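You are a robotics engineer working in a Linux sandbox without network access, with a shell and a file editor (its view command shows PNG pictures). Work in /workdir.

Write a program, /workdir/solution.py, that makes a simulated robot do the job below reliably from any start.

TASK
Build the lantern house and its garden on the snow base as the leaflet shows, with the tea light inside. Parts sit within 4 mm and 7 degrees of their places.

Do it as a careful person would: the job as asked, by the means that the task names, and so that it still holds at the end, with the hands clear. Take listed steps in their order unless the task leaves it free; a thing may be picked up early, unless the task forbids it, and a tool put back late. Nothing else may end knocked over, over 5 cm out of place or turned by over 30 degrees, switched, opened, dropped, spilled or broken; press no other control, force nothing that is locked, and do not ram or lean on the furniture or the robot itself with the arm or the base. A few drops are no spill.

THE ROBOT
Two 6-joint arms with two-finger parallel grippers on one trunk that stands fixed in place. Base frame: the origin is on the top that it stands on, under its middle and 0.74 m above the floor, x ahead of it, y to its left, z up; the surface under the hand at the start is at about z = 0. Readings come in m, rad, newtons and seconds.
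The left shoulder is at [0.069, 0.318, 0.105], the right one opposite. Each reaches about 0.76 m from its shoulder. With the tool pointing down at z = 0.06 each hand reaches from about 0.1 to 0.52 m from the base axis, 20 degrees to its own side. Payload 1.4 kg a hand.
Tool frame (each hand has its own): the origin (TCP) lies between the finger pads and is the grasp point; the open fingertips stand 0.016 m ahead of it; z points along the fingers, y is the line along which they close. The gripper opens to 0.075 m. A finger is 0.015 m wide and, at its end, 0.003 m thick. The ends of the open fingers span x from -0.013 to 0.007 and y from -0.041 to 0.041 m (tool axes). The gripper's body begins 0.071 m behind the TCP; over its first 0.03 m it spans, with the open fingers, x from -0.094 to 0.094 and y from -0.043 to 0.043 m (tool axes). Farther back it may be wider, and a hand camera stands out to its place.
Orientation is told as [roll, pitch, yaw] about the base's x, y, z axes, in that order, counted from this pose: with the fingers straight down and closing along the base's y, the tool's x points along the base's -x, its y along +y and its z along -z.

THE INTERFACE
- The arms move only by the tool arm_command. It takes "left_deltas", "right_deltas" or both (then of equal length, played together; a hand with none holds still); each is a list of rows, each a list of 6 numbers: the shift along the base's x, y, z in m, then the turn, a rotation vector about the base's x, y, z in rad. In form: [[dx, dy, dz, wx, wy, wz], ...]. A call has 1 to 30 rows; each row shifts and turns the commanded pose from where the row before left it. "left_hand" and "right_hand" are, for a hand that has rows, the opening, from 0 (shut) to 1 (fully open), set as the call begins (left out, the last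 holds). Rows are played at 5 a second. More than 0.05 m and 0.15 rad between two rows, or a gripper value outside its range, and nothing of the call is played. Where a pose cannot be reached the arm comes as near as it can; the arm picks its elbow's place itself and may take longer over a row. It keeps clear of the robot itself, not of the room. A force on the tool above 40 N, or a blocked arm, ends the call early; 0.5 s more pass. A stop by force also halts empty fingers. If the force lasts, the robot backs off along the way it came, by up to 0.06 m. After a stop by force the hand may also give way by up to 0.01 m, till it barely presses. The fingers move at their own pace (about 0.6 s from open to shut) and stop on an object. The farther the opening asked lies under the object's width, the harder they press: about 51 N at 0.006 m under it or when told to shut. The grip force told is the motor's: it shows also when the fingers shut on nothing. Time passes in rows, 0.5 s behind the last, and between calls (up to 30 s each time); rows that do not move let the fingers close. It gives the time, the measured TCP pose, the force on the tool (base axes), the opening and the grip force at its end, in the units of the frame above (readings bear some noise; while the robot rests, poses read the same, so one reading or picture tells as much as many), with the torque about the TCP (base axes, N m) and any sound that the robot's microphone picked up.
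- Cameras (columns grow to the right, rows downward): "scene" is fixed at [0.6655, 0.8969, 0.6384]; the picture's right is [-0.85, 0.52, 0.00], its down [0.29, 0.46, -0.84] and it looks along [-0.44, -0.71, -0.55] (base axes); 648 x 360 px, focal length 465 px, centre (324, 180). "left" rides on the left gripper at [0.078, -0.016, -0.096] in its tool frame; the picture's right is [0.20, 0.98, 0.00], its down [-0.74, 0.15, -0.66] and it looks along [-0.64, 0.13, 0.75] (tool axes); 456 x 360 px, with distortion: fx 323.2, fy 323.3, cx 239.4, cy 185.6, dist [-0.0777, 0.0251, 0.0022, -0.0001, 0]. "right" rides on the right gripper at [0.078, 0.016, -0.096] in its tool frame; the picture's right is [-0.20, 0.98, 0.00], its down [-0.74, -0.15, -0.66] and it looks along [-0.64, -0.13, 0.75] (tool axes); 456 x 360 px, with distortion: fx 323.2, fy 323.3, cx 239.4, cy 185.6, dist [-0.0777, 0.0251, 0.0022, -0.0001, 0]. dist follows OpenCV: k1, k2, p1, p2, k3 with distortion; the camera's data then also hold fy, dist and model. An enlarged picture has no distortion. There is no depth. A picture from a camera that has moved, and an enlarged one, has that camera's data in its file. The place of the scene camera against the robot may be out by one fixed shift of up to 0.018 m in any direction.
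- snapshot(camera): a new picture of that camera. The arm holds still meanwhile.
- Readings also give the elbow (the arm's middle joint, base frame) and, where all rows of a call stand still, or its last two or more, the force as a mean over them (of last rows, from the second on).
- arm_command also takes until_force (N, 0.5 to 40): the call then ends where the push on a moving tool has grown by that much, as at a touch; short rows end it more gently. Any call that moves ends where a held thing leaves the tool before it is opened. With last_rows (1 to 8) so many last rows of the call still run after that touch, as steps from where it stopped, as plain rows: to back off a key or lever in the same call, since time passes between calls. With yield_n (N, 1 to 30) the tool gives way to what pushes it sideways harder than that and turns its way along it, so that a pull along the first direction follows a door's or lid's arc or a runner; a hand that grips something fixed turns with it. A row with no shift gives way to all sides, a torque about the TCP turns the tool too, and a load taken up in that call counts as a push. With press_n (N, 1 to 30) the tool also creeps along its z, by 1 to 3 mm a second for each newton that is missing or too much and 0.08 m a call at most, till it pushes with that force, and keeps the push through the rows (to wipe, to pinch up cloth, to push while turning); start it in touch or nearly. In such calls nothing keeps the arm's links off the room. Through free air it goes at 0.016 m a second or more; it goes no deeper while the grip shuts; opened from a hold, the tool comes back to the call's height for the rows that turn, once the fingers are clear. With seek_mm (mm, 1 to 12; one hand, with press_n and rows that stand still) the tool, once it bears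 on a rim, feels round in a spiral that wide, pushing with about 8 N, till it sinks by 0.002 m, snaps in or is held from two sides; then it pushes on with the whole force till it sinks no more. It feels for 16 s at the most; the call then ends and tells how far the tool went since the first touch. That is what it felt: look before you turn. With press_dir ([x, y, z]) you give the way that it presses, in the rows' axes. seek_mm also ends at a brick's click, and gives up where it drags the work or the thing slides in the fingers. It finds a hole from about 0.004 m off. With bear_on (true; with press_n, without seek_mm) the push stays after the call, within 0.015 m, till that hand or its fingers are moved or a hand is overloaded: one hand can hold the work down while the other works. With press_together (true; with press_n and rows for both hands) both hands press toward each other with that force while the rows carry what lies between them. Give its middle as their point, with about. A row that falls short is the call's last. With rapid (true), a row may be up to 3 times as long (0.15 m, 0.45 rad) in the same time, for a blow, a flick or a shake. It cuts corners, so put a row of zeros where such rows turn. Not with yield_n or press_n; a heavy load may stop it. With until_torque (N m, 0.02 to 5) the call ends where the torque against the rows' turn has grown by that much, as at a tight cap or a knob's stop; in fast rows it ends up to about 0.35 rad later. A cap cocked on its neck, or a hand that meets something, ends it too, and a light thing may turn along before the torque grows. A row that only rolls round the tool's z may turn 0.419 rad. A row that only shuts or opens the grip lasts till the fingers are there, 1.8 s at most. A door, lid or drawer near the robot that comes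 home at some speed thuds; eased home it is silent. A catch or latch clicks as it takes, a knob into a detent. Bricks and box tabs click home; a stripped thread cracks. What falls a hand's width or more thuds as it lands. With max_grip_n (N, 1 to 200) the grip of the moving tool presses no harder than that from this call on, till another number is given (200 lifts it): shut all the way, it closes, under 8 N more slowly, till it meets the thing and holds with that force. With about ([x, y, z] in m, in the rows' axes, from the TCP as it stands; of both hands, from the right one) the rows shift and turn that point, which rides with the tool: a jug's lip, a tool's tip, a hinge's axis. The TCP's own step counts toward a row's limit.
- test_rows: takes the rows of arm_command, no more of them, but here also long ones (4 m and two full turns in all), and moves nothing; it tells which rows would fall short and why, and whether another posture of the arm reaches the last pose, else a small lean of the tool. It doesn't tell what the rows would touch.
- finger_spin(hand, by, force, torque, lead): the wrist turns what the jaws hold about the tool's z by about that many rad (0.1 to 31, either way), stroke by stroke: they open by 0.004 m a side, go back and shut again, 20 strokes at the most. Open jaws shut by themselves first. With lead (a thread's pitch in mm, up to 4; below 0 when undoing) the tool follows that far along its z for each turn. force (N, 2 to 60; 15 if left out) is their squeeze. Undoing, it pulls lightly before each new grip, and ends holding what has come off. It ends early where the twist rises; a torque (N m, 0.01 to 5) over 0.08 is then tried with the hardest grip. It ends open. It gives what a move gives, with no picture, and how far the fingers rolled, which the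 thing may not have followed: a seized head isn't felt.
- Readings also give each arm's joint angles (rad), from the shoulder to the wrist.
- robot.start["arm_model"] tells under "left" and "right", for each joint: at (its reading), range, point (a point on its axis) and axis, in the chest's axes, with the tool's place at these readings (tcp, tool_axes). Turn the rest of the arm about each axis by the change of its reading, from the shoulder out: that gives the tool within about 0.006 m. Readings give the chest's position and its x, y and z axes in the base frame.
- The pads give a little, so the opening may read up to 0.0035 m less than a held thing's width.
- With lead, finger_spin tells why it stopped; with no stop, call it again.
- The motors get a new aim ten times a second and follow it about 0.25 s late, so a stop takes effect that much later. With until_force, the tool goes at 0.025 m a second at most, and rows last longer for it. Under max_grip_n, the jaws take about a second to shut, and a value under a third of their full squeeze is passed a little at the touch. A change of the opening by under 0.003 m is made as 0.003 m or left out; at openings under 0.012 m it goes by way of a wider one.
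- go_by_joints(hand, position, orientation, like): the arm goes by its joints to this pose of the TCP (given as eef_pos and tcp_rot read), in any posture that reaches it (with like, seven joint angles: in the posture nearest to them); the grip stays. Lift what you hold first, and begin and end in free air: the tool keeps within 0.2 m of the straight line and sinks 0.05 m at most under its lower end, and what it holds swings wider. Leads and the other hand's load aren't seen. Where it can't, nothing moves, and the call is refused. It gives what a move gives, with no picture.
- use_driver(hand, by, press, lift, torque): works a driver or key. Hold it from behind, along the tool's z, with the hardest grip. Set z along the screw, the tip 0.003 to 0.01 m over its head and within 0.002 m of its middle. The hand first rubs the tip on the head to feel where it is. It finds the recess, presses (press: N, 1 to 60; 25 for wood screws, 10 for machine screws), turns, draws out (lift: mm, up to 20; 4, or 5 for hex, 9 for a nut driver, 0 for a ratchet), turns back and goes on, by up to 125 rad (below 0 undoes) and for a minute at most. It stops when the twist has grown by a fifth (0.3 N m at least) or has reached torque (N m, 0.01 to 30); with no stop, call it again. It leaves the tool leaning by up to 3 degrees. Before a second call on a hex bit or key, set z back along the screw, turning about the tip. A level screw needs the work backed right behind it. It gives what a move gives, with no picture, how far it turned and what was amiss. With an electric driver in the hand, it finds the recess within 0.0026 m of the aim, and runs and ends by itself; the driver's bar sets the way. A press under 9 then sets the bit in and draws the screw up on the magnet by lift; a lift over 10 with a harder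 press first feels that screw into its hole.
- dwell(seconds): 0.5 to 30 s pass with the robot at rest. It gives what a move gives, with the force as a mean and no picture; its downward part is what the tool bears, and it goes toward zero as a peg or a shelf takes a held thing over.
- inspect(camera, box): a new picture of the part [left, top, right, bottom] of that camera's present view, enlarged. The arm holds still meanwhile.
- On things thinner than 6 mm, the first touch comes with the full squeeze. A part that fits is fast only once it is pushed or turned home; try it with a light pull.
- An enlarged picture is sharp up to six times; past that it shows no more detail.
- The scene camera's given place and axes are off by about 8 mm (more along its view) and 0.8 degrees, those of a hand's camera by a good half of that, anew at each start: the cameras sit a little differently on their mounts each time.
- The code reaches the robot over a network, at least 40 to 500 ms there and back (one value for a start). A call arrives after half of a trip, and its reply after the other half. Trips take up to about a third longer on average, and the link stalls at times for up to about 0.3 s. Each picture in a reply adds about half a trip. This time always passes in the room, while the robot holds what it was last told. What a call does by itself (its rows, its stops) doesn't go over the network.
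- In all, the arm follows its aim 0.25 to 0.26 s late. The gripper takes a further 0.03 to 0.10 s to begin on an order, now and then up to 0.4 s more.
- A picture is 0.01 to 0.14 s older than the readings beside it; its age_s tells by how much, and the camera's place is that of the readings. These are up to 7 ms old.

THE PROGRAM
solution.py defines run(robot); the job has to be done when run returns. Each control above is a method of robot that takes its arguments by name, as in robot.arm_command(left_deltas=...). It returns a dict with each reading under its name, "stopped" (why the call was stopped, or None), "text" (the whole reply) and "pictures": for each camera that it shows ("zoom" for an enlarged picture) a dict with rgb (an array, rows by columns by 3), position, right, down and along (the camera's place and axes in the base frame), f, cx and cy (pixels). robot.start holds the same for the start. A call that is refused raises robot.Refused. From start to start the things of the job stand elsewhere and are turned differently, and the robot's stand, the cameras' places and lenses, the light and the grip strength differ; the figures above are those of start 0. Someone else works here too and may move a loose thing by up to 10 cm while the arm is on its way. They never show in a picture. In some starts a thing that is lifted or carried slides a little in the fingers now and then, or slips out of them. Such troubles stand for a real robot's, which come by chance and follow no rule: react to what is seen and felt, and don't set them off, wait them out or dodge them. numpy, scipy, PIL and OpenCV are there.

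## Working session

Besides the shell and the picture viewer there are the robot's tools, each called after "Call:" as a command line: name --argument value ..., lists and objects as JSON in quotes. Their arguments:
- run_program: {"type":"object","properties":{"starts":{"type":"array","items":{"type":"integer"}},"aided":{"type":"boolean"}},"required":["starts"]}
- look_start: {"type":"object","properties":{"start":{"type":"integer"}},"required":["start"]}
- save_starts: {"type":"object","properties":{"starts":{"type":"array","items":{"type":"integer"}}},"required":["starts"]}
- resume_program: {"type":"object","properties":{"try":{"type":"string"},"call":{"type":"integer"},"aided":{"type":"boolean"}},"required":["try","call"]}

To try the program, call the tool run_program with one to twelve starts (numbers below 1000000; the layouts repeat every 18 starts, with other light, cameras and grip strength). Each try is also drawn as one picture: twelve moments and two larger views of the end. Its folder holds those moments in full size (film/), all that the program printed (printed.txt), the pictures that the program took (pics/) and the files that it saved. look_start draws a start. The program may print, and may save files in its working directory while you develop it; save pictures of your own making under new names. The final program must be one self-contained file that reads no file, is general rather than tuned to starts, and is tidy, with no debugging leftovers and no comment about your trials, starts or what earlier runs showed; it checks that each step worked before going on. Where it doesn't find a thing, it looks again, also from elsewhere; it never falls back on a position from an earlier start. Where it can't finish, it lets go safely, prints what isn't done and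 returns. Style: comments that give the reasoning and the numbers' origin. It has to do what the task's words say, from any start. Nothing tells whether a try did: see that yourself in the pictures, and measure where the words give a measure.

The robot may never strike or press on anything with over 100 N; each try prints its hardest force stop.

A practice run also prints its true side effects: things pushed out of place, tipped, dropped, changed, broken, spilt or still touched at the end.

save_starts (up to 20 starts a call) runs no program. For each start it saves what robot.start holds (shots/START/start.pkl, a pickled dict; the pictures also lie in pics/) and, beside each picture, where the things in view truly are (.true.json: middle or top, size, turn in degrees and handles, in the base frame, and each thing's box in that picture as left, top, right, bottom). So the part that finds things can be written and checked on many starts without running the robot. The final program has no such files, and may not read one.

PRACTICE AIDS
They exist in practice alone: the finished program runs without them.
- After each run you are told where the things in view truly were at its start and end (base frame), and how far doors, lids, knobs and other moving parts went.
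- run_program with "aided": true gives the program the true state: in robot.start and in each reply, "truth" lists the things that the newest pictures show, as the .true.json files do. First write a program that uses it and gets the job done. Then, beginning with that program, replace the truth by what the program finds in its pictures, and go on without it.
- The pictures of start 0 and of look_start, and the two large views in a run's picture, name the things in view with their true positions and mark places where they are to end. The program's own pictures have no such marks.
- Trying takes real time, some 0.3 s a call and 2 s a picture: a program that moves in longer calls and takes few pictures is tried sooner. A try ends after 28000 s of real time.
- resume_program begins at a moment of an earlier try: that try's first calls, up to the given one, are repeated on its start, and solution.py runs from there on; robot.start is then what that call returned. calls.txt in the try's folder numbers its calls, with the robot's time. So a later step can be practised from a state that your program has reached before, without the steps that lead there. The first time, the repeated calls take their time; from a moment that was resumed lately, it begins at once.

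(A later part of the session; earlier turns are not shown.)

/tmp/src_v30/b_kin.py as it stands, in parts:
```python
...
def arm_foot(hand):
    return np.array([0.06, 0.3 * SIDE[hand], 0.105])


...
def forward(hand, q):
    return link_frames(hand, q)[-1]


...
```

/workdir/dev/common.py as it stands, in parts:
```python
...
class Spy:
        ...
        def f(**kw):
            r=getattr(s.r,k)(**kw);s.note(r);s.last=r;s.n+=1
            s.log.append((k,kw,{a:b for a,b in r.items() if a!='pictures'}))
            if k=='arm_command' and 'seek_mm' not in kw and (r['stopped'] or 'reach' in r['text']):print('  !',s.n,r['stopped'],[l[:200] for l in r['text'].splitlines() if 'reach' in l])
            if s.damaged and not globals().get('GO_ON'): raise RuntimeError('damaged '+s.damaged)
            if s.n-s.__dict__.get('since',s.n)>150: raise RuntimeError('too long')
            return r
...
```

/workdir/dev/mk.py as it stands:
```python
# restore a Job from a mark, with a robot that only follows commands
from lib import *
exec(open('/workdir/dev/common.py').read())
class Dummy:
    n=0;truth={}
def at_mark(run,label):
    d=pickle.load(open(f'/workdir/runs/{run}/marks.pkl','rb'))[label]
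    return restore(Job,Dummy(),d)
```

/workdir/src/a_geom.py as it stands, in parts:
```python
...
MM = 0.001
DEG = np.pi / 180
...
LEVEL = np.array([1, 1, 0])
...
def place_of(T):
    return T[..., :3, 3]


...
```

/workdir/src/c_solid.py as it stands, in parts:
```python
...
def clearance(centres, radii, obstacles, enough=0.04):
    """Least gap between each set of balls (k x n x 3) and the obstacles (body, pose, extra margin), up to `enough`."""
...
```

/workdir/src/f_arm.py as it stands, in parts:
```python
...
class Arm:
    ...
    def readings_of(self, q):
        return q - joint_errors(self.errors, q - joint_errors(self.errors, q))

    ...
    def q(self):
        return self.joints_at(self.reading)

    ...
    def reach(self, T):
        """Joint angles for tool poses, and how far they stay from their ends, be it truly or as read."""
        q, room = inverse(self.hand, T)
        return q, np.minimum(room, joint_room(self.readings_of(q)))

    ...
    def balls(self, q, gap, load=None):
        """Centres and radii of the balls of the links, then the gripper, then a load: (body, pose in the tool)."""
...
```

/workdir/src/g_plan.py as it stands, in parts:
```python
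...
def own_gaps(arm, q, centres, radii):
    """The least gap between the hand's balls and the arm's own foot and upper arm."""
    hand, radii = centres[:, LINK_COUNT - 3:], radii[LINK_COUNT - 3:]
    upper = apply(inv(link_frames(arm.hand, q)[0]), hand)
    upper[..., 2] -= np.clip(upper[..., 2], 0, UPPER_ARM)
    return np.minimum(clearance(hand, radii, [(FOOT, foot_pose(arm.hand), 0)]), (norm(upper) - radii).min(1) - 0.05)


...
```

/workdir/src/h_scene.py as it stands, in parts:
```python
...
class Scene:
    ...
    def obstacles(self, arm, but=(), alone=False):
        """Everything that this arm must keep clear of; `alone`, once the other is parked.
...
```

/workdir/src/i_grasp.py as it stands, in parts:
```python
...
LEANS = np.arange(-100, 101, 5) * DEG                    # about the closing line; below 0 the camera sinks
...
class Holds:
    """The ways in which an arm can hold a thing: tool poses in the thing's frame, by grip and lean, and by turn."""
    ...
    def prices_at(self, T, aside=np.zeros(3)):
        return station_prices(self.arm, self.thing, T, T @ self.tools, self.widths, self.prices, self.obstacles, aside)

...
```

```bash
cd /workdir/dev && cat > x5.py <<'EOF'
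from mk import *
sc=at_mark('033_start20','fence');f=sc.things['fence']
for a in sc.arms:
  obs=sc.obstacles(a,[f],alone=True);H=Holds(a,f,obs);T=f.home.pose
  print(a.hand,(place_of(T)/MM).round())
  for g in (0,1):
    for k in range(len(H.tools)):
        tool=T@H.tools[k,g];q,room=a.reach(tool)
        if room>-0.1 and np.isfinite(H.prices[k,g]):
            c,r=a.balls(q[None],0.017);cl={n:int(clearance(c,r,[(t.body,t.pose,0)])[0]/MM) for n,t in sc.things.items() if t is not f and t.found};cl={n:v for n,v in cl.items() if v<12}
            rq=a.readings_of(q[None]);cam=place_of(forward(a.hand,rq[0])@a.nominal_mount)-arm_foot(a.hand)*LEVEL
            if min(cl.values(),default=0)>-6: print(' guise',g,'grip',k//len(LEANS),'lean',round(LEANS[k%len(LEANS)]/DEG),'room',room.round(2),q.round(2),'own',int(own_gaps(a,rq,*a.balls(rq,0.017))[0]/MM),'cam',(cam/MM).round(),cl,H.prices_at(T)[k,g].round(1))
EOF
python x5.py
```

```text
left [228. 300.   9.]
 guise 0 grip 0 lean -65 room -0.04 [-0.98 -0.45  2.75  1.1   0.45 -1.91] own -6 cam [56. 63. 13.] {'star': 11} inf
 guise 0 grip 0 lean -60 room 0.03 [-0.88 -0.59  2.75  1.03  0.53 -1.67] own -4 cam [53. 64. 23.] {'base': 11, 'star': 10} inf
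 guise 0 grip 0 lean -55 room 0.12 [-0.77 -0.69  2.74  0.97  0.62 -1.47] own 4 cam [51. 66. 34.] {'base': 11, 'star': 8} inf
 guise 0 grip 0 lean -50 room 0.23 [-0.66 -0.74  2.72  0.92  0.72 -1.31] own 14 cam [50. 66. 45.] {'base': 11, 'star': 7} inf
 guise 0 grip 0 lean -45 room 0.34 [-0.54 -0.77  2.7   0.89  0.84 -1.18] own 13 cam [50. 66. 56.] {'base': 11, 'star': 5} inf
 guise 0 grip 0 lean -40 room 0.38 [-0.43 -0.76  2.67  0.88  0.96 -1.07] own 8 cam [50. 66. 67.] {'base': 11, 'star': 5} inf
 guise 0 grip 0 lean -35 room 0.41 [-0.32 -0.73  2.64  0.87  1.07 -0.98] own 4 cam [52. 65. 78.] {'base': 11, 'star': 4} inf
 guise 0 grip 0 lean -30 room 0.44 [-0.22 -0.69  2.61  0.87  1.18 -0.9 ] own 2 cam [54. 63. 90.] {'base': 11, 'roof': 11, 'star': 3} inf
 guise 0 grip 0 lean -25 room 0.48 [-0.12 -0.63  2.57  0.88  1.27 -0.83] own 1 cam [ 58.  60. 100.] {'base': 11, 'roof': 7, 'star': 4} inf
 guise 0 grip 0 lean -20 room 0.52 [-0.04 -0.57  2.53  0.9   1.36 -0.76] own 3 cam [ 62.  57. 111.] {'red gable': 11, 'roof': 1, 'star': 3} inf
 guise 0 grip 0 lean -15 room 0.56 [ 0.02 -0.49  2.49  0.92  1.43 -0.71] own 6 cam [ 67.  53. 121.] {'red gable': 7, 'roof': -5, 'star': 4} inf
 guise 0 grip 1 lean -65 room -0.06 [-0.84 -0.59  2.8   0.91  0.44 -1.59] own 3 cam [66. 54. 12.] {'star': 4} inf
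 guise 0 grip 1 lean -60 room 0.04 [-0.74 -0.7   2.79  0.85  0.54 -1.39] own 3 cam [63. 56. 22.] {'base': 11, 'star': 4} inf
 guise 0 grip 1 lean -55 room 0.15 [-0.64 -0.75  2.77  0.82  0.65 -1.25] own 9 cam [61. 57. 33.] {'base': 11, 'star': 3} 6.7
 guise 0 grip 1 lean -50 room 0.27 [-0.53 -0.78  2.74  0.8   0.76 -1.13] own 17 cam [60. 58. 44.] {'base': 11, 'roof': 11, 'star': 3} inf
 guise 0 grip 1 lean -45 room 0.34 [-0.42 -0.77  2.71  0.79  0.88 -1.03] own 12 cam [60. 58. 56.] {'base': 11, 'roof': 11, 'star': 3} inf
 guise 0 grip 1 lean -40 room 0.37 [-0.31 -0.75  2.68  0.79  1.   -0.94] own 6 cam [61. 57. 67.] {'base': 11, 'roof': 9, 'star': 2} inf
 guise 0 grip 1 lean -35 room 0.41 [-0.22 -0.71  2.64  0.8   1.11 -0.87] own 3 cam [63. 56. 79.] {'base': 11, 'roof': 8, 'star': 3} inf
 guise 0 grip 1 lean -30 room 0.45 [-0.13 -0.65  2.6   0.81  1.21 -0.81] own 1 cam [65. 54. 90.] {'base': 11, 'roof': 4, 'star': 3} inf
 guise 0 grip 1 lean -25 room 0.5 [-0.05 -0.59  2.55  0.83  1.3  -0.75] own 1 cam [ 69.  51. 101.] {'base': 11, 'red gable': 10, 'roof': -1, 'star': 3} inf
 guise 0 grip 1 lean 35 room 0.13 [ 0.37  0.38  1.97  1.36  1.82 -0.29] own 31 cam [156. -21. 177.] {'right wall': 0, 'red gable': -5, 'roof': -3} inf
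 guise 0 grip 2 lean -65 room -0.04 [-0.72 -0.7   2.85  0.72  0.46 -1.31] own 10 cam [74. 47. 11.] {'roof': 9, 'star': 2} inf
 guise 0 grip 2 lean -60 room 0.07 [-0.62 -0.76  2.82  0.7   0.57 -1.18] own 10 cam [72. 48. 22.] {'base': 11, 'roof': 9, 'star': 2} inf
 guise 0 grip 2 lean -55 room 0.19 [-0.52 -0.79  2.79  0.69  0.69 -1.07] own 15 cam [70. 50. 33.] {'base': 11, 'roof': 8, 'star': 2} 7.7
 guise 0 grip 2 lean -50 room 0.29 [-0.42 -0.79  2.76  0.7   0.81 -0.99] own 17 cam [69. 50. 44.] {'base': 11, 'roof': 7, 'star': 2} inf
 guise 0 grip 2 lean -45 room 0.33 [-0.32 -0.77  2.72  0.7   0.93 -0.91] own 12 cam [70. 50. 56.] {'base': 11, 'roof': 7, 'star': 2} inf
 guise 0 grip 2 lean -40 room 0.37 [-0.23 -0.73  2.68  0.72  1.04 -0.85] own 7 cam [71. 50. 67.] {'base': 11, 'roof': 5, 'star': 2} inf
 guise 0 grip 2 lean -35 room 0.42 [-0.14 -0.67  2.63  0.74  1.14 -0.79] own 3 cam [72. 48. 79.] {'base': 11, 'roof': 1, 'star': 3} inf
 guise 0 grip 2 lean -30 room 0.46 [-0.06 -0.61  2.58  0.76  1.23 -0.74] own 2 cam [75. 46. 90.] {'base': 11, 'red gable': 10, 'roof': -4, 'star': 4} inf
 guise 0 grip 2 lean 40 room 0.05 [ 0.39  0.5   1.86  1.44  1.82 -0.24] own 34 cam [175. -37. 177.] {'base': 5, 'right wall': 0, 'red gable': -5, 'roof': -4, 'snowman': -3} inf
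 guise 1 grip 0 lean 5 room -0.09 [-0.26 -0.61  2.57  1.1   1.52  2.14] own -5 cam [223. -34. 148.] {'roof': 1, 'star': 5} inf
 guise 1 grip 0 lean 10 room 0.01 [-0.37 -0.65  2.61  1.07  1.44  2.04] own -8 cam [216. -28. 154.] {'roof': 6, 'star': 3} inf
 guise 1 grip 0 lean 15 room 0.12 [-0.48 -0.68  2.65  1.05  1.34  1.93] own -9 cam [209. -21. 160.] {'star': 4} inf
 guise 1 grip 0 lean 20 room 0.23 [-0.6  -0.69  2.68  1.03  1.24  1.81] own -8 cam [202. -14. 165.] {'star': 5} inf
 guise 1 grip 0 lean 25 room 0.33 [-0.72 -0.68  2.71  1.01  1.14  1.7 ] own -5 cam [194.  -7. 169.] {'star': 4} inf
 guise 1 grip 0 lean 30 room 0.3 [-0.83 -0.64  2.74  1.    1.05  1.58] own 0 cam [186.   1. 172.] {'star': 5} inf
 guise 1 grip 0 lean 35 room 0.28 [-0.93 -0.58  2.77  0.98  0.96  1.45] own 5 cam [177.   9. 174.] {'star': 8} inf
 guise 1 grip 0 lean 40 room 0.26 [-1.02 -0.5   2.79  0.96  0.88  1.33] own 4 cam [169.  17. 174.] {} inf
 guise 1 grip 0 lean 45 room 0.24 [-1.09 -0.39  2.8   0.94  0.81  1.21] own 3 cam [161.  25. 174.] {'base': 10} inf
 guise 1 grip 0 lean 50 room 0.24 [-1.15 -0.26  2.81  0.92  0.75  1.08] own 4 cam [152.  33. 173.] {'base': 5} inf
 guise 1 grip 0 lean 55 room 0.19 [-1.2  -0.12  2.81  0.9   0.69  0.96] own 6 cam [144.  41. 170.] {'base': 1} inf
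 guise 1 grip 0 lean 60 room 0.14 [-1.24  0.04  2.8   0.88  0.64  0.84] own 10 cam [136.  49. 166.] {'base': -2} inf
 guise 1 grip 1 lean 0 room -0.09 [-0.26 -0.6   2.54  1.16  1.6   2.14] own -6 cam [219. -30. 141.] {'roof': -1, 'star': 3} inf
 guise 1 grip 1 lean 5 room 0.02 [-0.37 -0.65  2.58  1.13  1.51  2.03] own -10 cam [212. -24. 149.] {'roof': 2, 'star': 5} inf
 guise 1 grip 1 lean 10 room 0.13 [-0.49 -0.68  2.62  1.1   1.42  1.91] own -12 cam [206. -18. 155.] {'roof': 10, 'star': 8} inf
 guise 1 grip 1 lean 15 room 0.25 [-0.61 -0.69  2.65  1.09  1.33  1.79] own -13 cam [198. -12. 161.] {'star': 7} inf
 guise 1 grip 1 lean 20 room 0.37 [-0.74 -0.69  2.68  1.07  1.23  1.67] own -11 cam [191.  -4. 166.] {'star': 8} inf
 guise 1 grip 1 lean 25 room 0.34 [-0.86 -0.66  2.71  1.06  1.14  1.54] own -7 cam [183.   3. 170.] {'star': 11} inf
 guise 1 grip 1 lean 30 room 0.32 [-0.97 -0.6   2.73  1.05  1.05  1.41] own -3 cam [175.  11. 173.] {} inf
 guise 1 grip 1 lean 35 room 0.3 [-1.06 -0.52  2.75  1.04  0.97  1.29] own 1 cam [166.  19. 175.] {} inf
 guise 1 grip 1 lean 40 room 0.29 [-1.15 -0.43  2.76  1.02  0.9   1.16] own 3 cam [158.  27. 176.] {} inf
 guise 1 grip 1 lean 45 room 0.28 [-1.22 -0.31  2.77  1.01  0.84  1.04] own 4 cam [150.  35. 175.] {'base': 11} inf
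 guise 1 grip 1 lean 50 room 0.27 [-1.27 -0.18  2.77  0.99  0.79  0.93] own 7 cam [141.  43. 174.] {'base': 8} inf
 guise 1 grip 1 lean 55 room 0.25 [-1.32 -0.04  2.77  0.97  0.75  0.81] own 5 cam [133.  51. 171.] {'base': 5} inf
 guise 1 grip 1 lean 60 room 0.21 [-1.35  0.11  2.75  0.97  0.7   0.7 ] own 3 cam [125.  59. 167.] {'base': 1} inf
 guise 1 grip 1 lean 65 room 0.17 [-1.37  0.26  2.73  0.96  0.67  0.59] own 2 cam [118.  66. 163.] {'base': 0} inf
 guise 1 grip 1 lean 70 room 0.14 [-1.39  0.41  2.71  0.98  0.63  0.47] own 4 cam [111.  73. 157.] {'base': -3} inf
 guise 1 grip 2 lean 0 room 0.0 [-0.36 -0.63  2.56  1.17  1.59  2.05] own -9 cam [209. -22. 142.] {'roof': 0, 'star': 8} inf
 guise 1 grip 2 lean 5 room 0.12 [-0.48 -0.67  2.59  1.15  1.51  1.93] own -12 cam [203. -16. 149.] {'roof': 8, 'star': 9} inf
 guise 1 grip 2 lean 10 room 0.25 [-0.6  -0.69  2.62  1.13  1.41  1.8 ] own -14 cam [196. -10. 156.] {'star': 10} inf
 guise 1 grip 2 lean 15 room 0.38 [-0.73 -0.69  2.65  1.12  1.32  1.67] own -13 cam [189.  -3. 162.] {} inf
 guise 1 grip 2 lean 20 room 0.38 [-0.86 -0.67  2.67  1.11  1.22  1.54] own -11 cam [181.   4. 167.] {} inf
 guise 1 grip 2 lean 25 room 0.35 [-0.98 -0.63  2.69  1.1   1.14  1.41] own -8 cam [174.  11. 171.] {} inf
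 guise 1 grip 2 lean 30 room 0.34 [-1.08 -0.56  2.71  1.09  1.06  1.28] own -4 cam [165.  19. 174.] {} inf
 guise 1 grip 2 lean 35 room 0.32 [-1.17 -0.47  2.73  1.08  0.99  1.16] own -1 cam [157.  27. 176.] {} inf
 guise 1 grip 2 lean 40 room 0.31 [-1.25 -0.37  2.74  1.07  0.93  1.04] own 3 cam [149.  35. 176.] {} inf
 guise 1 grip 2 lean 45 room 0.31 [-1.32 -0.25  2.74  1.05  0.88  0.92] own 5 cam [140.  44. 176.] {} inf
 guise 1 grip 2 lean 50 room 0.31 [-1.37 -0.12  2.74  1.04  0.83  0.81] own 8 cam [132.  52. 174.] {'base': 10} inf
 guise 1 grip 2 lean 55 room 0.3 [-1.41  0.02  2.73  1.03  0.79  0.71] own 0 cam [124.  59. 172.] {'base': 8} inf
 guise 1 grip 2 lean 60 room 0.26 [-1.43  0.16  2.71  1.02  0.76  0.6 ] own -5 cam [116.  67. 168.] {'base': 5} inf
 guise 1 grip 2 lean 65 room 0.23 [-1.45  0.3   2.69  1.03  0.73  0.5 ] own -6 cam [108.  75. 163.] {'base': 3} inf
 guise 1 grip 2 lean 70 room 0.2 [-1.47  0.45  2.67  1.04  0.7   0.4 ] own -4 cam [101.  82. 157.] {'base': 1} inf
 guise 1 grip 2 lean 75 room 0.18 [-1.47  0.59  2.63  1.06  0.67  0.3 ] own -4 cam [ 94.  89. 151.] {'base': 0} inf
 guise 1 grip 2 lean 80 room 0.15 [-1.46  0.72  2.59  1.1   0.65  0.19] own -11 cam [ 88.  95. 143.] {'base': -1} inf
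 guise 1 grip 2 lean 85 room 0.13 [-1.45  0.86  2.55  1.15  0.62  0.08] own -14 cam [ 83. 102. 135.] {'base': -3} inf
 guise 1 grip 2 lean 90 room 0.1 [-1.43  0.99  2.5   1.21  0.6  -0.04] own -14 cam [ 78. 107. 126.] {'base': -5} inf
right [228. 300.   9.]
```

```bash
cd /workdir && sed -n '/# mark tea light/,/# mark left wall/p' runs/033_start23/printed.txt | cut -c1-150 | head -120
```

```text
# mark tea light 57 85
  plan left 2.7 0 0 
   track l tea light  0.84 87 [-0.7 -1.8  0.4] [-0.2 -0.3  0.2]
  plan left 2.7 0 0 
   track l tea light  0.79 82 [-0.7 -1.5 -0.5] [ 0.1 -0.3  0. ]
  grip [ 0.5  0.2  0.4  0.2  0.3 -0.1] gap 36.7 38.0
  watch 200 0.97 0.73 0.38 [-0.21 -0.89 -0.39] 0.29
   track l base  0.96 235 [-3.6 -1.  -1.4] [-0.   0.1 -0.1]
   track r base  0.98 380 [1.2 2.6 2.2] [ 0.4 -0.   0.2]
   track r tea light  0.81 50 [-0.5  1.7  0.8] [0.5 0.2 0. ]
   track l tea light  0.64 50 [ 0.5  0.2 -0.3] [-0.1  0.1 -0. ]
   fused [-0.5  0.2  0.8  0.1  0.1  0. ] [ 0.3  1.  -0.3  0.2  0.   0. ] 0.8
   = foot [-4.6  0.3 26.3] true-est [-1. -0. -0.] tilt 1 0.5
# mark over tea light 71 89
   track l base  0.97 240 [-0.   0.9  0.4] [0.1 0.  0.1]
   track r base  0.9 338 [ 0.  -0.1  0. ] [ 0. -0. -0.]
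   track r tea light  0.67 42 [ 0.2  0.9 -0.2] [ 0.1 -0.1  0. ]
   track l tea light  0.66 50 [-0.1 -0.   0.1] [-0.   0.1  0. ]
   fused [-0.1  0.1  0.3 -0.  -0.1  0. ] [ 0.2  0.9 -0.3  0.1 -0.1  0. ] 0.3
   = foot [0.4 0.7 3.8] true-est [ 0. -0.  0.] tilt 0 0.2
   dab [-0.  -0.1  0. ] [ 1.  -1.2 -6.2] [0.9 0.  0.2]
     on [ 0.6  0.3 -6.9] [ 0.7 -0.8  2.3]
   track l base  0.96 231 [-0.1  0.1 -0. ] [0. 0. 0.]
   track r base  0.88 323 [ 0.1 -0.  -0. ] [ 0.  0. -0.]
   track r tea light  0.33 9 [0.  0.7 0.1] [0.  0.3 0. ]
   track l tea light WIDE 0.54 29 [ 4.5 -0.6 -6.6] [ -1.2 -10.8  -0.4]
   = foot [0.3 0.6 0.4] true-est [-1.  4. -7.] tilt 0 11.8
   home False [0.3 0.6 7.4] [ 0.7 -0.8  2.3]
   dab [-0.2 -0.4  1. ] [ 0.8 -2.5  0.7] [0.2 0.1 3.1]
   dab [-0.5  0.3  0.9] [ 0.4 -1.5  0.5] [ 0.9 -0.3  2.5]
   dab [-0.1  0.7  0.7] [-0.1 -1.3  0.4] [0.9 0.7 4.2]
   dab [-0.8  0.8  0.6] [-0.2 -1.5  0.6] [-0.6 -0.8  2.7]
   track l base  0.97 225 [-0.9  0.3  0.3] [ 0.1  0.2 -0. ]
   track r base  0.81 285 [ 0.5 -0.2  0. ] [-0. -0. -0.]
   track r tea light  0.56 18 [ 0.4 -2.3 -5.9] [-0.   0.3 -0. ]
   track l tea light  0.7 55 [0.5 0.1 3.7] [ 1.  -0.2  0.1]
   = foot [-0.4 -1.   0.9] true-est [-1.  2. -4.] tilt 2 1.1
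   dab [-1.1  1.6 -2.9] [-0.4 -0.8 -3.6] [0.3 0.  2.2]
   dab [-0.1  2.9 -3. ] [-0.5 -0.6 -3.7] [-0.9  0.6  1.8]
   dab [-0.1  2.1 -3. ] [-0.4 -0.3 -3.8] [-0.8  0.3  1.8]
   dab [-1.8  1.1 -3. ] [-1.3 -0.4 -3.7] [-1.4  0.1  2.4]
   dab [-0.1  2.8 -3.1] [-1.7  0.4 -4. ] [ 3.3 -1.2  2.8]
   track l base  0.96 226 [ 1.7 -0.3 -0.4] [ 0. -0.  0.]
   track r base  0.9 308 [ 1.4 -0.6  0.1] [-0.  -0.  -0.1]
   track r tea light  0.5 18 [ 1.9 -1.2 -2.9] [-0.1  0.2 -0. ]
   track l tea light WIDE 0.84 52 [-2.5  0.3  2.9] [ 0.6 -1.   0.1]
   = foot [-0.7  8.6 -0.3] true-est [0. 0. 0.] tilt 2 2.1
   dab [-1.   5.2 -5.9] [-0.4  8.2 -2.6] [0.  0.  4.8]
   dab [ 2.5  0.2 -5.7] [ 0.7  5.6 -4. ] [1.9 0.7 4.1]
   dab [-2.6  1.3 -5.7] [-0.4  5.3 -4.2] [ 0.7 -0.1  4.7]
   dab [-1.5  4.1 -5.4] [-0.8  5.3 -4.4] [-1.2 -0.3  3.2]
   dab [-3.1  0.7 -4.8] [-0.8  3.3 -4.8] [-1.4 -0.4  3.5]
   track l base  0.95 227 [-0.5  0.7  0.2] [ 0.2  0.1 -0. ]
   track r base  0.91 308 [ 0.4 -0.1  0.4] [ 0.  -0.1  0. ]
   track r tea light  0.4 12 [ 1.2 -0.9 -0.5] [-0.1 -0.2 -0. ]
   track l tea light WIDE 0.62 35 [1.5 0.6 0.7] [  0.2 -12.7   0.2]
   = foot [-3.5 11.2 -1.6] true-est [1. 0. 2.] tilt 14 13.4
   dab [-0.2  0.7 -4. ] [-1.1  0.1 -6.5] [-0.3 -0.5  1.4]
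     on [-0.7  0.1 -7. ] [-1.6  0.2  3.3]
   dab [-0.1  1.  -4.2] [-0.7  0.8 -6.5] [-0.7  0.2  1.1]
     on [-0.6  1.3 -6.8] [ 1.5 -0.8  4.6]
   dab [ 0.4  0.  -4. ] [-0.5  0.9 -6.5] [-0.9  0.7  2.7]
     on [-0.8  0.9 -6.9] [ 0.8 -1.1  3.7]
   dab [-2.   1.8 -4.5] [-1.2  0.3 -6.5] [-1.3  0.1  1.5]
     on [-0.4  0.7 -6.8] [ 1.7 -0.4  3.5]
   dab [ 0.3 -0.9 -4.8] [-0.5  0.6 -6.5] [0.4 0.2 2.2]
     on [-0.5  0.7 -6.9] [ 1.5 -0.9  4.2]
the tea light does not go into its place; trying again
  watch 200 1.0 0.86 0.33 [ 0.47  0.82 -0.33] 0.49
   track l base  0.96 268 [ 3.  -2.6 -0.9] [ 0.2  0.1 -0.1]
   track r base  0.93 299 [3.4 1.  3.6] [-0.1 -0.1  0.2]
   track r tea light  0.83 73 [1.7 0.6 1.8] [1.1 0.1 0. ]
   track l tea light  0.66 46 [-0.1 -0.3  0.4] [ 0.1  0.  -0. ]
   fused [ 0.2 -0.1  2.6  0.8  0.2 -0.1] [ 1.1  0.7 -0.4  0.3  0.  -0. ] 2.2
   = foot [-1.9 -2.5 24.4] true-est [ 0. -0. -0.] tilt 1 0.9
# mark over tea light 130 98
   track l base  0.89 159 [0.1 1.2 0.9] [0.1 0.  0.2]
   track r base  0.86 214 [-0.2 -0.   0.4] [ 0.2 -0.   0.1]
   track r tea light  0.86 74 [0.8 0.6 0.1] [ 0.4  0.1 -0. ]
   track l tea light  0.64 49 [-0.5  0.1  0.6] [ 0.  -0.1  0. ]
   fused [ 0.1 -0.1  1.2  0.2  0.1 -0. ] [ 0.7  0.4 -0.3  0.1  0.   0. ] 0.9
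   = foot [0.5 1.2 3.7] true-est [-0. -1.  0.] tilt 1 0.2
   dab [-0. -0.  0.] [ 1.9 -1.4 -4.5] [ 0.3 -0.8  0. ]
     on [ 2.3 -1.1 -6.9] [0.3 0.3 1. ]
   track l base  0.8 129 [-0.6 -1.3 -0.3] [ 0.1  0.  -0.2]
   track r base  0.81 181 [ 0.1 -0.   0.2] [-0.   0.  -0.1]
   track r tea light  0.79 45 [0.4 0.2 0.1] [ 0.1  0.1 -0. ]
   track l tea light  0.59 33 [-1.  -0.1  0.9] [-0.  -0.5 -0. ]
   fused [ 0.2 -0.4  1.3 -0.2 -0.   0. ] [ 0.1 -0.2  0.1 -0.2  0.1 -0.1] 0.9
   = foot [ 0.2 -0.4 -6.8] true-est [ 0. -0. -0.] tilt 1 0.9
   home True [ 0.2 -0.4  0.2] [0.3 0.3 1. ]
   track l base  0.93 299 [0.3 1.6 0.3] [-0.   0.   0.2]
   track r base  0.97 316 [ 0.1  0.2 -0.1] [-0.1  0.  -0. ]
   track r tea light  0.81 54 [ 1.2 -0.4 -0.5] [ 0.3 -0.6 -0. ]
   track l tea light  0.54 38 [ 0.2 -0.5 -1. ] [ 0.4 -0.2 -0. ]
   fused [ 0.1 -0.1  1.  -0.1 -0.2  0. ] [ 0.9  0.2 -0.5 -0.  -0.2 -0. ] 0.6
   = foot [ 0.2  0.6 -7. ] true-est [ 0. -0.  0.] tilt 0 0.7
   sits True True [ 0.2 -0.7 -0.   0.3 -0.3  0. ]
  TRUE [0. 0. 0.] foot 0.013 tilt 0 yaw 66 base [0.334, 0.174] -136.0
# mark left wall 143 100
```

```bash
cd /workdir && grep -n -B7 -A6 "not where it was" runs/033_start20/printed.txt runs/033_start23/printed.txt | cut -d/ -f2- | cut -c1-150 | sed 's/printed.txt//'; grep WATCH runs/033_start2*/printed.txt | cut -c1-170
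```

```text
033_start20/-273-   sits True True [ 0.1  0.2  0.1 -0.1 -0.3 -0. ]
033_start20/-274-  TRUE [-0.  0.  1.] foot 0.141 tilt 0 yaw 45 base [0.316, 0.303] -41.0
033_start20/-275-# mark tall tree 265 166
033_start20/-276-  plan left 1.0 0 15 
033_start20/-277-   track l tall tree  0.91 165 [-2.2 -3.5  0.5] [-0.4  0.6 -0. ]
033_start20/-278-  plan left 1.0 0 15 
033_start20/-279-   track l tall tree  0.34 54 [-1.   1.3  0.4] [-0.   0.2  0. ]
033_start20/:280:the tall tree is not where it was; trying again
033_start20/-281-   track l tall tree  0.86 151 [ 0.8  1.5 -0.2] [-0.  0.  0.]
033_start20/-282-  plan left 1.0 0 15 
033_start20/-283-   track l tall tree  0.78 145 [-1.3 -1.5 -0.4] [-0.1  0.3 -0. ]
033_start20/-284-  plan left 1.0 0 15 
033_start20/-285-   track l tall tree  0.46 72 [0.1 2.1 0.6] [-0.2 -0.1  0. ]
033_start20/-286-  grip [-0.7  0.2  0.6  0.1  0.1  0. ] gap 42.6 44.0
--
033_start20/-425-   fused [ 3.  -1.2  1.5 -1.   1.  -0.4] [-1.9 -1.8  0.7 -4.   4.4  0.3] 3.3
033_start20/-426-   = foot [  4.5  -0.6 -11. ] true-est [-5.  0.  1.] tilt 1 0.8
033_start20/-427-   home False [ 4.5 -0.6 -1. ] [ 0.3 -0.2  1.7]
033_start20/-428-   dab [-0.6  1.1 -0.9] [ 0.6  1.2 -1.1] [-1.   0.   2.8]
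033_start20/-429-   dab [-0.6  2.8 -0.9] [-0.6  3.6 -1.1] [-0.6 -0.3  3.8]
033_start20/-430-   track l base  0.67 20 [ 2.7 -2.   0.4] [ 0.  -0.  -0.1]
033_start20/-431-   track r base  0.36 78 [ 0.7  0.5 -0.5] [0.1 0.2 0. ]
033_start20/:432:the base is not where it was; trying again
033_start20/-433-   track r base  0.83 360 [ 1.  -1.8 -0.3] [ 0.2  0.1 -0. ]
033_start20/-434-  watch 194 0.9 0.8 0.43 [-0.86 -0.06 -0.51] -0.0
033_start20/-435-   track l base  0.74 29 [ 1.3 -0.3  0. ] [ 0.  -0.  -0.1]
033_start20/-436-   track r base  0.47 138 [-1.6 -0.2  0.5] [ 0.3 -0.   0.2]
033_start20/-437-   track l snowman  0.66 75 [-0.9 -0.5  3.1] [-0.4 -0.7 -0.1]
033_start20/-438-   = foot [ 0.1 -0.3 15.6] true-est [-1.  1.  0.] tilt 1 0.8
--
033_start20/-492-   = foot [1.3 1.2 3. ] true-est [1. 3. 3.] tilt 1 0.6
033_start20/-493-   dab [-0.1 -0.   0. ] [ 1.   0.1 -0.9] [1.1 0.1 3.1]
033_start20/-494-   dab [-1.4  1.1 -0.8] [-0.7 -0.5 -7.2] [1.6 0.9 0.5]
033_start20/-495-     on [ -0.4  -0.2 -10.4] [1.4 0.2 0.2]
033_start20/-496-     on [ -0.3  -0.3 -10.4] [-1.5 -0.2  0.6]
033_start20/-497-   track l rack WIDE 0.37 61 [ 8.5  8.7 -5.5] [-0.6 -0.1 -0.5]
033_start20/-498-   track r rack  0.67 37 [ 1.  -0.3  0.3] [ 0.1  0.  -0. ]
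033_start20/:499:the rack is not where it was; trying again
033_start20/-500-   track r rack  0.82 240 [ 2.5 -2.4 -1.7] [ 0.   0.  -0.2]
033_start20/-501-  watch 200 0.93 0.92 0.53 [ 0.57  0.46 -0.68] 0.79
033_start20/-502-   track l rack  0.37 42 [-2.6  3.  -2.5] [-0.3 -0.   0.3]
033_start20/-503-   track r rack  0.83 75 [-0.3  1.2 -1.1] [0. 0. 0.]
033_start20/-504-   track r fence WIDE 0.93 151 [ 6.1 -1.7  2.9] [ 0.1 -0.6 -0.2]
033_start20/-505-   track l fence  0.78 74 [-0.  -0.   0.4] [-0.1 -0.1 -0. ]
--
033_start23/-368-   track l base  0.71 29 [-2.  -0.7 -0.9] [-0.  -0.1 -0. ]
033_start23/-369-   track r base WIDE 0.34 57 [-1.7  3.6 -1.3] [0.2 0.4 0.5]
033_start23/-370-   track l tall tree  0.6 52 [-0.4  0.1 -0.4] [ 0.2 -0.5  0. ]
033_start23/-371-   = foot [-3.   1.3 19.8] true-est [ 0. -1.  1.] tilt 1 0.3
033_start23/-372-# mark over tall tree 346 185
033_start23/-373-   track l base  0.67 29 [-0.2  0.7 -0.1] [-0.  -0.   0.1]
033_start23/-374-   track r base  0.27 45 [-2.1  4.4 -1.2] [-0.5  0.3  0.1]
033_start23/:375:the base is not where it was; trying again
033_start23/-376-   track r base  0.81 275 [-0.2  2.5  1.5] [0.3 0.2 0.2]
033_start23/-377-  watch 200 0.77 0.95 0.37 [ 0.97 -0.16 -0.18] 0.68
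033_start23/-378-   track l base  0.74 31 [ 0.3 -1.4 -1. ] [-0.  -0.1  0. ]
033_start23/-379-   track r base  0.32 48 [-3.1 11.4 -6.9] [-0.1  0.7  0.7]
033_start23/-380-   track l tall tree  0.52 44 [ 0.3 -0.1 -0.4] [ 0.1 -0.2  0. ]
033_start23/-381-   = foot [-1.6 -0.7 18.5] true-est [ 0. -1.  0.] tilt 1 0.8
033_start23/-382-# mark over tall tree 360 193
033_start23/-383-   track l base  0.67 28 [-0.2 -0.4  0.3] [ 0.  0. -0.]
033_start23/-384-   track r base  0.34 55 [-3.1  6.1 -3.8] [-0.1  0.2  0.2]
033_start23/:385:the base is not where it was; trying again
033_start23/-386-   track r base  0.81 287 [-0.2  1.4  1.8] [0.4 0.2 0. ]
033_start23/-387-  watch 200 0.7 0.78 0.4 [ 0.32  0.88 -0.36] 0.42
033_start23/-388-   track l base  0.85 51 [ 0.6 -0.7 -1.4] [ 0.   0.1 -0.2]
033_start23/-389-   track r base  0.9 270 [ 2.1 -2.   4.6] [ 0.1  0.4 -0.4]
033_start23/-390-   track r tall tree  0.83 134 [ 1.1  0.4 -0.6] [-0.4 -0.7 -0. ]
033_start23/-391-   track l tall tree  0.51 43 [ 0.1  0.  -0.1] [-0.  -0.2 -0. ]
runs/033_start20/printed.txt:  WATCH 501 roof (array([0.321, 0.317, 0.113]), 0) -> [0.521 0.378 0.045] 124 -45.0
runs/033_start20/printed.txt:  WATCH 501 chimney (array([0.322, 0.318, 0.162]), 0) -> [0.466 0.582 0.009] 86 -27.0
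runs/033_start20/printed.txt:  WATCH 501 tall tree (array([0.272, 0.401, 0.065]), 0) -> [0.273 0.404 0.065] 0 -4.0
runs/033_start20/printed.txt:  WATCH 501 small tree (array([0.421, 0.279, 0.048]), 1) -> [0.423 0.277 0.048] 5 153.0
runs/033_start20/printed.txt:  WATCH 501 star (array([0.23 , 0.354, 0.067]), 0) -> [0.227 0.355 0.067] 6 -27.0
```

```bash
cd /workdir && cat src/e_vision.py; cat dev/sh2.py
```

```text
# ---------------------------------------------------------------- pictures

FAINT_EDGE = 0.03                                        # change of colour a pixel, against the colour, of a faint edge
SHADE = np.float32([1, -0.04, 0.07])
EDGE_NOISE = 1.0                                         # pixels; generous, as neighbouring edge points err alike


def likeness(tones, paint, upward=0.0):
    """How well (0 to 1) each tone agrees with a paint, or with its own row of paints.

    The less a face points upward, the darker it may be; shade is warm, as it is lit by the oak top.
    """
    paint = np.asarray(paint, np.float32)
    miss = tones - paint[..., :3]
    shade = np.clip(-miss[..., 0], 0, 1 - 0.7 * np.float32(upward))
    miss = (miss + shade[..., None] * SHADE) / paint[..., [3, 4, 4]]
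    return np.exp(-dot(miss, miss) / 4)


def sample(image, pixels, outside=None):
    """The image's values at pixels (... x 2) that need not be whole."""
    flat = np.reshape(pixels, (-1, 2))
    grid = np.zeros((len(flat) // 512 + 1, 512, 2), np.float32)
    grid.reshape(-1, 2)[:len(flat)] = flat
    values = cv2.remap(image, grid, None, cv2.INTER_LINEAR, borderValue=outside or 0,
                       borderMode=cv2.BORDER_REPLICATE if outside is None else cv2.BORDER_CONSTANT)
    return values.reshape((-1,) + image.shape[2:])[:len(flat)].reshape(np.shape(pixels)[:-1] + image.shape[2:])


class Lens:
    def __init__(self, data):
        self.focal = np.array([data["f"], data.get("fy") or data["f"]])
        self.centre = np.array([data["cx"], data["cy"]])
        self.distortion = np.zeros(5) if data.get("dist") is None else np.array(data["dist"])
        self.size = np.array(np.shape(data["rgb"])[1::-1])

    def bend(self, xy):
        k1, k2, p1, p2, _ = self.distortion
        x, y = xy[..., 0], xy[..., 1]
        r2 = x * x + y * y
        grow = 1 + k1 * r2 + k2 * r2 * r2
        return np.stack([x * grow + 2 * p1 * x * y + p2 * (r2 + 2 * x * x), y * grow + p1 * (r2 + 2 * y * y) + 2 * p2 * x * y], -1)

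    def pixels(self, seen):
        """Pixels of points given in the camera's frame."""
        return self.bend(np.clip(seen[..., :2] / np.maximum(seen[..., 2:], MM), -3, 3)) * self.focal + self.centre

    def rays(self, pixels):
        xy = bent = (pixels - self.centre) / self.focal
        for _ in range(3):
            xy = xy + bent - self.bend(xy)
        return np.insert(xy, 2, 1, -1)

    def cover(self, lumps, grow):
        """A mask of the convex lumps with these corners (camera frame), grown by some pixels."""
        mask = np.zeros(self.size[::-1], np.uint8)
        for corners in lumps:
            corners = corners[corners[:, 2] > 0.01]
            if len(corners):
                cv2.fillConvexPoly(mask, cv2.convexHull(np.round(self.pixels(corners)).astype(np.int32)), 1)
        return cv2.dilate(mask, np.ones((2 * grow + 1,) * 2, np.uint8)).astype(np.float32)


class Picture:
    """`pose` is the camera's; `blind` marks the pixels of the own gripper and `known` those that need no explaining."""

    def __init__(self, data, pose):
        self.lens, self.pose = Lens(data), pose
        self.rgb = np.asarray(data["rgb"], np.float32)
        logs = np.log(self.rgb / self.white() + 0.06).astype(np.float32)
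        self.tones = np.dstack([logs.mean(-1), logs[..., 0] - logs[..., 1], logs[..., 2] - logs[..., 1]])
        self.blind = np.zeros(self.rgb.shape[:2], np.float32)
        self.table = likeness(self.tones, OAK, 1)
        self.known = self.table.copy()

    def white(self):
        """Exposure and colour cast change from picture to picture; the oak top, or else the lightest spot, tells them."""
        colours = self.rgb[::3, ::3].reshape(-1, 3) + 1
        red, blue = np.log(colours[:, 0] / colours[:, 1]), np.log(colours[:, 2] / colours[:, 1])
        oak = (np.abs(red - blue - 0.55) < 0.2) & (np.abs(red - 0.17) < 0.12) & (colours[:, 1] > 40)
        return np.median(colours[oak], 0) / [0.63, 0.52, 0.39] if oak.mean() > 0.03 else np.percentile(colours, 97, 0)

    def pixels(self, points):
        return self.lens.pixels((points - place_of(self.pose)) @ self.pose[:3, :3])

    def on_level(self, pixels, height):
        """Where the rays through these pixels reach the given height."""
        ray = self.lens.rays(pixels) @ self.pose[:3, :3].T
        return place_of(self.pose) + ray * ((height - self.pose[2, 3]) / np.minimum(ray[..., 2], -0.05))[..., None]

    def shows(self, pixels):
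        return sample(self.blind, pixels, outside=1) < 0.01

    def explain(self, lumps, paints=None):
        """Mark the pixels that these convex lumps cover as known, so that a search is not drawn to them.

        With paints, pixels of other colours stay unexplained: they belong to something in front."""
        at = np.nonzero(self.lens.cover([apply(inv(self.pose), lump) for lump in lumps], 2))
        like = 1 if paints is None else 2 * np.max([likeness(self.tones[at], paint) for paint in paints], 0)
        self.known[at] = np.maximum(self.known[at], np.minimum(like, 1))

    def news(self, pixels, paints):
        """How much these pixels speak for something of these paints that is not yet known."""
        return likeness(sample(self.tones, pixels), paints) * (1 - sample(self.known, pixels, outside=1))


# ---------------------------------------------------------------- fitting a body's edges into pictures

def outward(rows, eye):
    """The direction across each edge, square to the line of sight, that leads out of the body."""
    point, direction, _, _, out = rows.transpose(1, 0, 2)
    across = unit(np.cross(direction, point - eye))
    return across * np.where(dot(across, out) < 0, -1, 1)[:, None]


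class Outline:
    """The edges of a body that a picture should show, and where along each one's normal the picture has an edge."""

    def __init__(self, picture, body, T, obstacles, reach, marks=True):
        eye = place_of(inv(T) @ picture.pose)
        point, _, face_a, face_b, _ = body.edges.transpose(1, 0, 2)
        front_a, front_b = (dot(eye - point, face) > 0 for face in (face_a, face_b))
        crease = front_a & front_b & (dot(face_a, face_b) < 0.5)
        k = np.nonzero(((front_a != front_b) | crease) & (face_b.any(1) | marks))[0]
        k = k[picture.shows(picture.pixels(apply(T, point[k])))]
        lifted = apply(T, point[k] + 0.7 * MM * unit(face_a[k] + face_b[k]))
        k = k[~hidden(place_of(picture.pose), lifted, [(body, T, 0), *obstacles])]
        rows = carried(T, body.edges[k])
        out = outward(rows, place_of(picture.pose))
        a_within = np.where(crease[k], dot(rows[:, 2] - rows[:, 3], out) < 0, front_a[k])
        self.picture, self.points, self.paints, self.creases = picture, point[k], body.edge_paint[k], crease[k]
        self.upward = np.where(a_within[:, None], rows[:, 2:4, 2], rows[:, 3:1:-1, 2])
        self.pixels, self.normals = picture.pixels(rows[:, 0]), unit((out @ picture.pose[:3, :3])[:, :2])
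        self.targets, self.plain = self.find(reach)

    def find(self, reach):
        """The likeliest edge within `reach` pixels of each point, and how plain it is (0 to 1)."""
        steps = np.arange(-2 * reach - 6, 2 * reach + 7) / 2
        pixels = self.pixels[:, None] + steps[:, None] * self.normals[:, None]
        sideways = self.normals[:, None, ::-1] * [1, -1]
        colours = sum(sample(self.picture.rgb, pixels + s * sideways) for s in (-1, 0, 1)) / 3
        smooth = colours[:, :-2] + 2 * colours[:, 1:-1] + colours[:, 2:]
        slope = norm(smooth[:, 2:] - smooth[:, :-2])[:, 3:-3] / 4
        middle, before, after = slope[:, 1:-1], slope[:, :-2], slope[:, 2:]
        contrast = middle / (norm(colours[:, :-12] + colours[:, 12:]) / 2 + 30)
        tones, seen = sample(self.picture.tones, pixels), self.picture.shows(pixels)
        inner, outer = (likeness(tones, self.paints[:, None], self.upward[:, n, None]) for n in (0, 1))
        inner, outer = np.maximum(inner[:, :-12], inner[:, 2:-10]), outer[:, 12:]
        plain = contrast ** 2 / (contrast ** 2 + FAINT_EDGE ** 2) * (0.1 + 0.9 * inner)
        plain *= (middle >= before) & (middle > after) & seen[:, 2:-10] & seen[:, 10:-2]
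        beyond = np.where(self.creases[:, None], 0.2 + outer, 1 - 0.6 * outer)
        best = (plain * beyond * contrast ** 0.3 * np.exp(-(steps[6:-6] / reach) ** 2)).argmax(1)
        at = np.arange(len(best)), best
        peak = np.clip((after - before)[at] / np.maximum(2 * middle - before - after, 1e-6)[at] / 4, -0.25, 0.25)
        return self.pixels + (steps[6:-6][best] + peak)[:, None] * self.normals, plain[at]

    def linearise(self, T, frame):
        """How each edge's miss (pixels) changes with a small step of the pose T in `frame`, and the miss itself."""
        points = apply(T, self.points)
        seen = apply(inv(self.picture.pose), points)
        pull = np.c_[self.normals, -dot(self.normals, seen[:, :2]) / seen[:, 2]] * self.picture.lens.focal[0] / seen[:, 2:]
        pull = pull @ (inv(self.picture.pose) @ frame)[:3, :3]
        return np.c_[pull, np.cross(apply(inv(frame), points), pull)], dot(self.targets - self.picture.pixels(points), self.normals)


class Fit:
    """A pose fitted to edges: of the `expected` edge points, a number (`count`) or share (`support`) were met."""

    def __init__(self, body, T, pictures, doubt, frame=None, reaches=(6, 4, 3, 2, 2), obstacles=(), start=None, zoom=1):
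        """T is the pose expected, to within `doubt`: three shifts and three turns about the axes of `frame`.

        Edges are sought within ever fewer pixels, `zoom` times as many at first. Marks lie too close together for that."""
        prior = np.diag(np.asarray(doubt, float) ** -2)
        self.frame = frame = pose(p=apply(T, body.middle[None])[0]) if frame is None else frame
        self.pose = T if start is None else start
        for reach, factor in zip(reaches, np.geomspace(zoom, 1, len(reaches))):
            marks, reach = reach <= 6 or not body.solids, round(reach * factor)
            self.outlines = [Outline(picture, body, self.pose, obstacles, reach, marks) for picture in pictures]
            plain = np.concatenate([o.plain for o in self.outlines])
            for scale in reach * np.array([0.6, 0.35, 0.25, 0.25]):
                A, miss = (np.concatenate(x) for x in zip(*(o.linearise(self.pose, frame) for o in self.outlines)))
                weight = plain / (1 + (miss / scale) ** 2) ** 2 / EDGE_NOISE ** 2
                self.information = (A.T * weight) @ A
                step = np.linalg.solve(self.information + prior, (A.T * weight) @ miss - prior @ step_in(frame, T, self.pose))
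                self.pose = moved(self.pose, step, frame)
        met = ((plain > 0.3) & (np.abs(miss) < 1))[~np.concatenate([o.creases for o in self.outlines])]
        self.expected, self.count, self.support = len(met), met.sum(), met.sum() / (len(met) + 5)
        self.spread = np.linalg.inv(self.information + prior)

    def merit(self):
        return self.count * self.support


# ---------------------------------------------------------------- searching pictures for a body

def agreement(pictures, body, poses, depth):
    """For each pose, how far the pictures show the body's paints up to `depth` inside its outline and not outside."""
    total, weight = np.zeros(len(poses)), np.zeros(len(poses))
    point, _, face_a, face_b, _ = body.sketch.transpose(1, 0, 2)
    depths = depth * (0.618 * np.arange(len(point)) % 1)
    for picture in pictures:
        seen = inv(picture.pose) @ poses
        middle = apply(seen, body.middle[None])[:, 0]
        bound = picture.lens.size / 2 + picture.lens.focal * body.radius / np.maximum(middle[:, 2:], 0.05) / 2
        near = np.nonzero((np.abs(picture.lens.pixels(middle) - picture.lens.size / 2) < bound).all(1))[0]
        eye = place_of(inv(seen[near]))
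        front_a, front_b = (eye @ face.T > dot(point, face) for face in (face_a, face_b))
        k, j = np.nonzero(front_a != front_b)
        out = outward(body.sketch[j], eye[k]) * (depths[j] + 1.5 * norm(point[j] - eye[k]) / picture.lens.focal[0])[:, None]
        R, p = seen[near, :3, :3][k], seen[near, :3, 3][k]
        inner, outer = (picture.lens.pixels(np.einsum("nij,nj->ni", R, point[j] + s * out) + p) for s in (-1, 1))
        share = picture.shows(inner) / np.bincount(k)[k]
        value = picture.news(inner, body.sketch_paint[j]) * (1 - 0.95 * picture.news(outer, body.sketch_paint[j]))
        total[near] += np.bincount(k, share * value, len(near))
        weight[near] += np.bincount(k, share, len(near))
    return total / (weight + 0.5)


def guesses(pictures, body, rests, count):
    """Resting poses that lay a random point of the body's skin on a random pixel of that paint."""
    poses = []
    paints, which = np.unique(body.skin_paint, axis=0, return_inverse=True)
    for n, paint in enumerate(paints):
        pixels = [np.stack(combinations(*(np.arange(1, size, 2) for size in p.lens.size)), 1) for p in pictures]
        odds = [p.news(at, paint) ** 3 * p.shows(at) for p, at in zip(pictures, pixels)]
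        for picture, at, chance in zip(pictures, pixels, odds):
            share = int(count / len(paints) * np.sqrt(chance.sum()) / (sum(np.sqrt(x.sum()) for x in odds) + 1))
            if share:
                T = turn(2, RANDOM.uniform(0, 2 * np.pi, share)) @ RANDOM.choice(rests, share)
                point = apply(T, RANDOM.choice(body.skin[which == n, :1], share))[:, 0]
                ground = picture.on_level(RANDOM.choice(at, share, p=chance / chance.sum()), point[:, 2])
                poses.append(pose(p=(ground - point) * LEVEL) @ T)
    return np.vstack(poses + [np.zeros((0, 4, 4))])


def refine(pictures, thing, poses, possible, loose=0.0, keep=4):
    """The best few distinct poses, with their agreement, after shaking the guesses about less and less.

    They stay on their level unless `loose` (rad) allows for cameras that point otherwise than thought.
    """
    body = thing.body
    marks = body.middle + body.radius * np.eye(3)
    for size, count in ((0.3, 48), (0.2, 32), (0.13, 20), (0.08, 12), (0.05, 8), (0.03, 6), (0.015, keep)):
        poses = poses[possible(poses)]
        value = agreement(pictures, body, poses, max(size, 0.1) * body.radius)
        order = np.argsort(-value)[:1000]
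        places, best = apply(poses, marks), []
        while len(order) and len(best) < count:
            best.append(order[0])
            twins = apply(poses[order[0]] @ thing.guises, marks)
            order = order[norm(places[order, None] - twins).max(2).min(1) > 0.5 * body.radius]
        poses, value = poses[best], value[best]
        if count == keep or not len(poses):
            return poses, value
        poses = np.repeat(poses, 900 // count, 0)
        shake = RANDOM.normal(size=(len(poses), 6)) * size * RANDOM.uniform(0.1, 1, (len(poses), 1))
        shake[::900 // count] = 0
        shake *= [body.radius, body.radius, 5 * loose * body.radius, 5 * loose, 5 * loose, 1]
        poses = stepped(poses @ pose(p=body.middle), shake) @ pose(p=-body.middle)
from lib import *
# sh2.py run call... : shots at 2x with fits, with occlusion
d=sys.argv[1];shots,log,P,E=pickle.load(open(f'/workdir/runs/{d}/out.pkl','rb'));K=kit();ims=[];Z=1.5 if len(sys.argv)<7 else 1
calls=[i for i,x in enumerate(log,1) if x[0] in('snapshot','inspect')]
for c in sys.argv[2:]:
    x=shots[calls.index(int(c))];p=repic(x);im=cv2.resize(gam(p.rgb,0.75),None,fx=Z,fy=Z,interpolation=cv2.INTER_CUBIC)
    last={n:p.pose@T for n,T,s in x[10]}
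    for n,T in last.items(): overlay(p,K[n].body,T,[(K[m].body,U,0) for m,U in last.items() if m!=n],s=Z,im=im,col=(255,0,255) if n!='base' else (0,0,255))
    cv2.putText(im,c,(4,16),0,0.5,(255,255,0),1);ims.append(im)
grid(ims,2 if Z>1 else 3)
```

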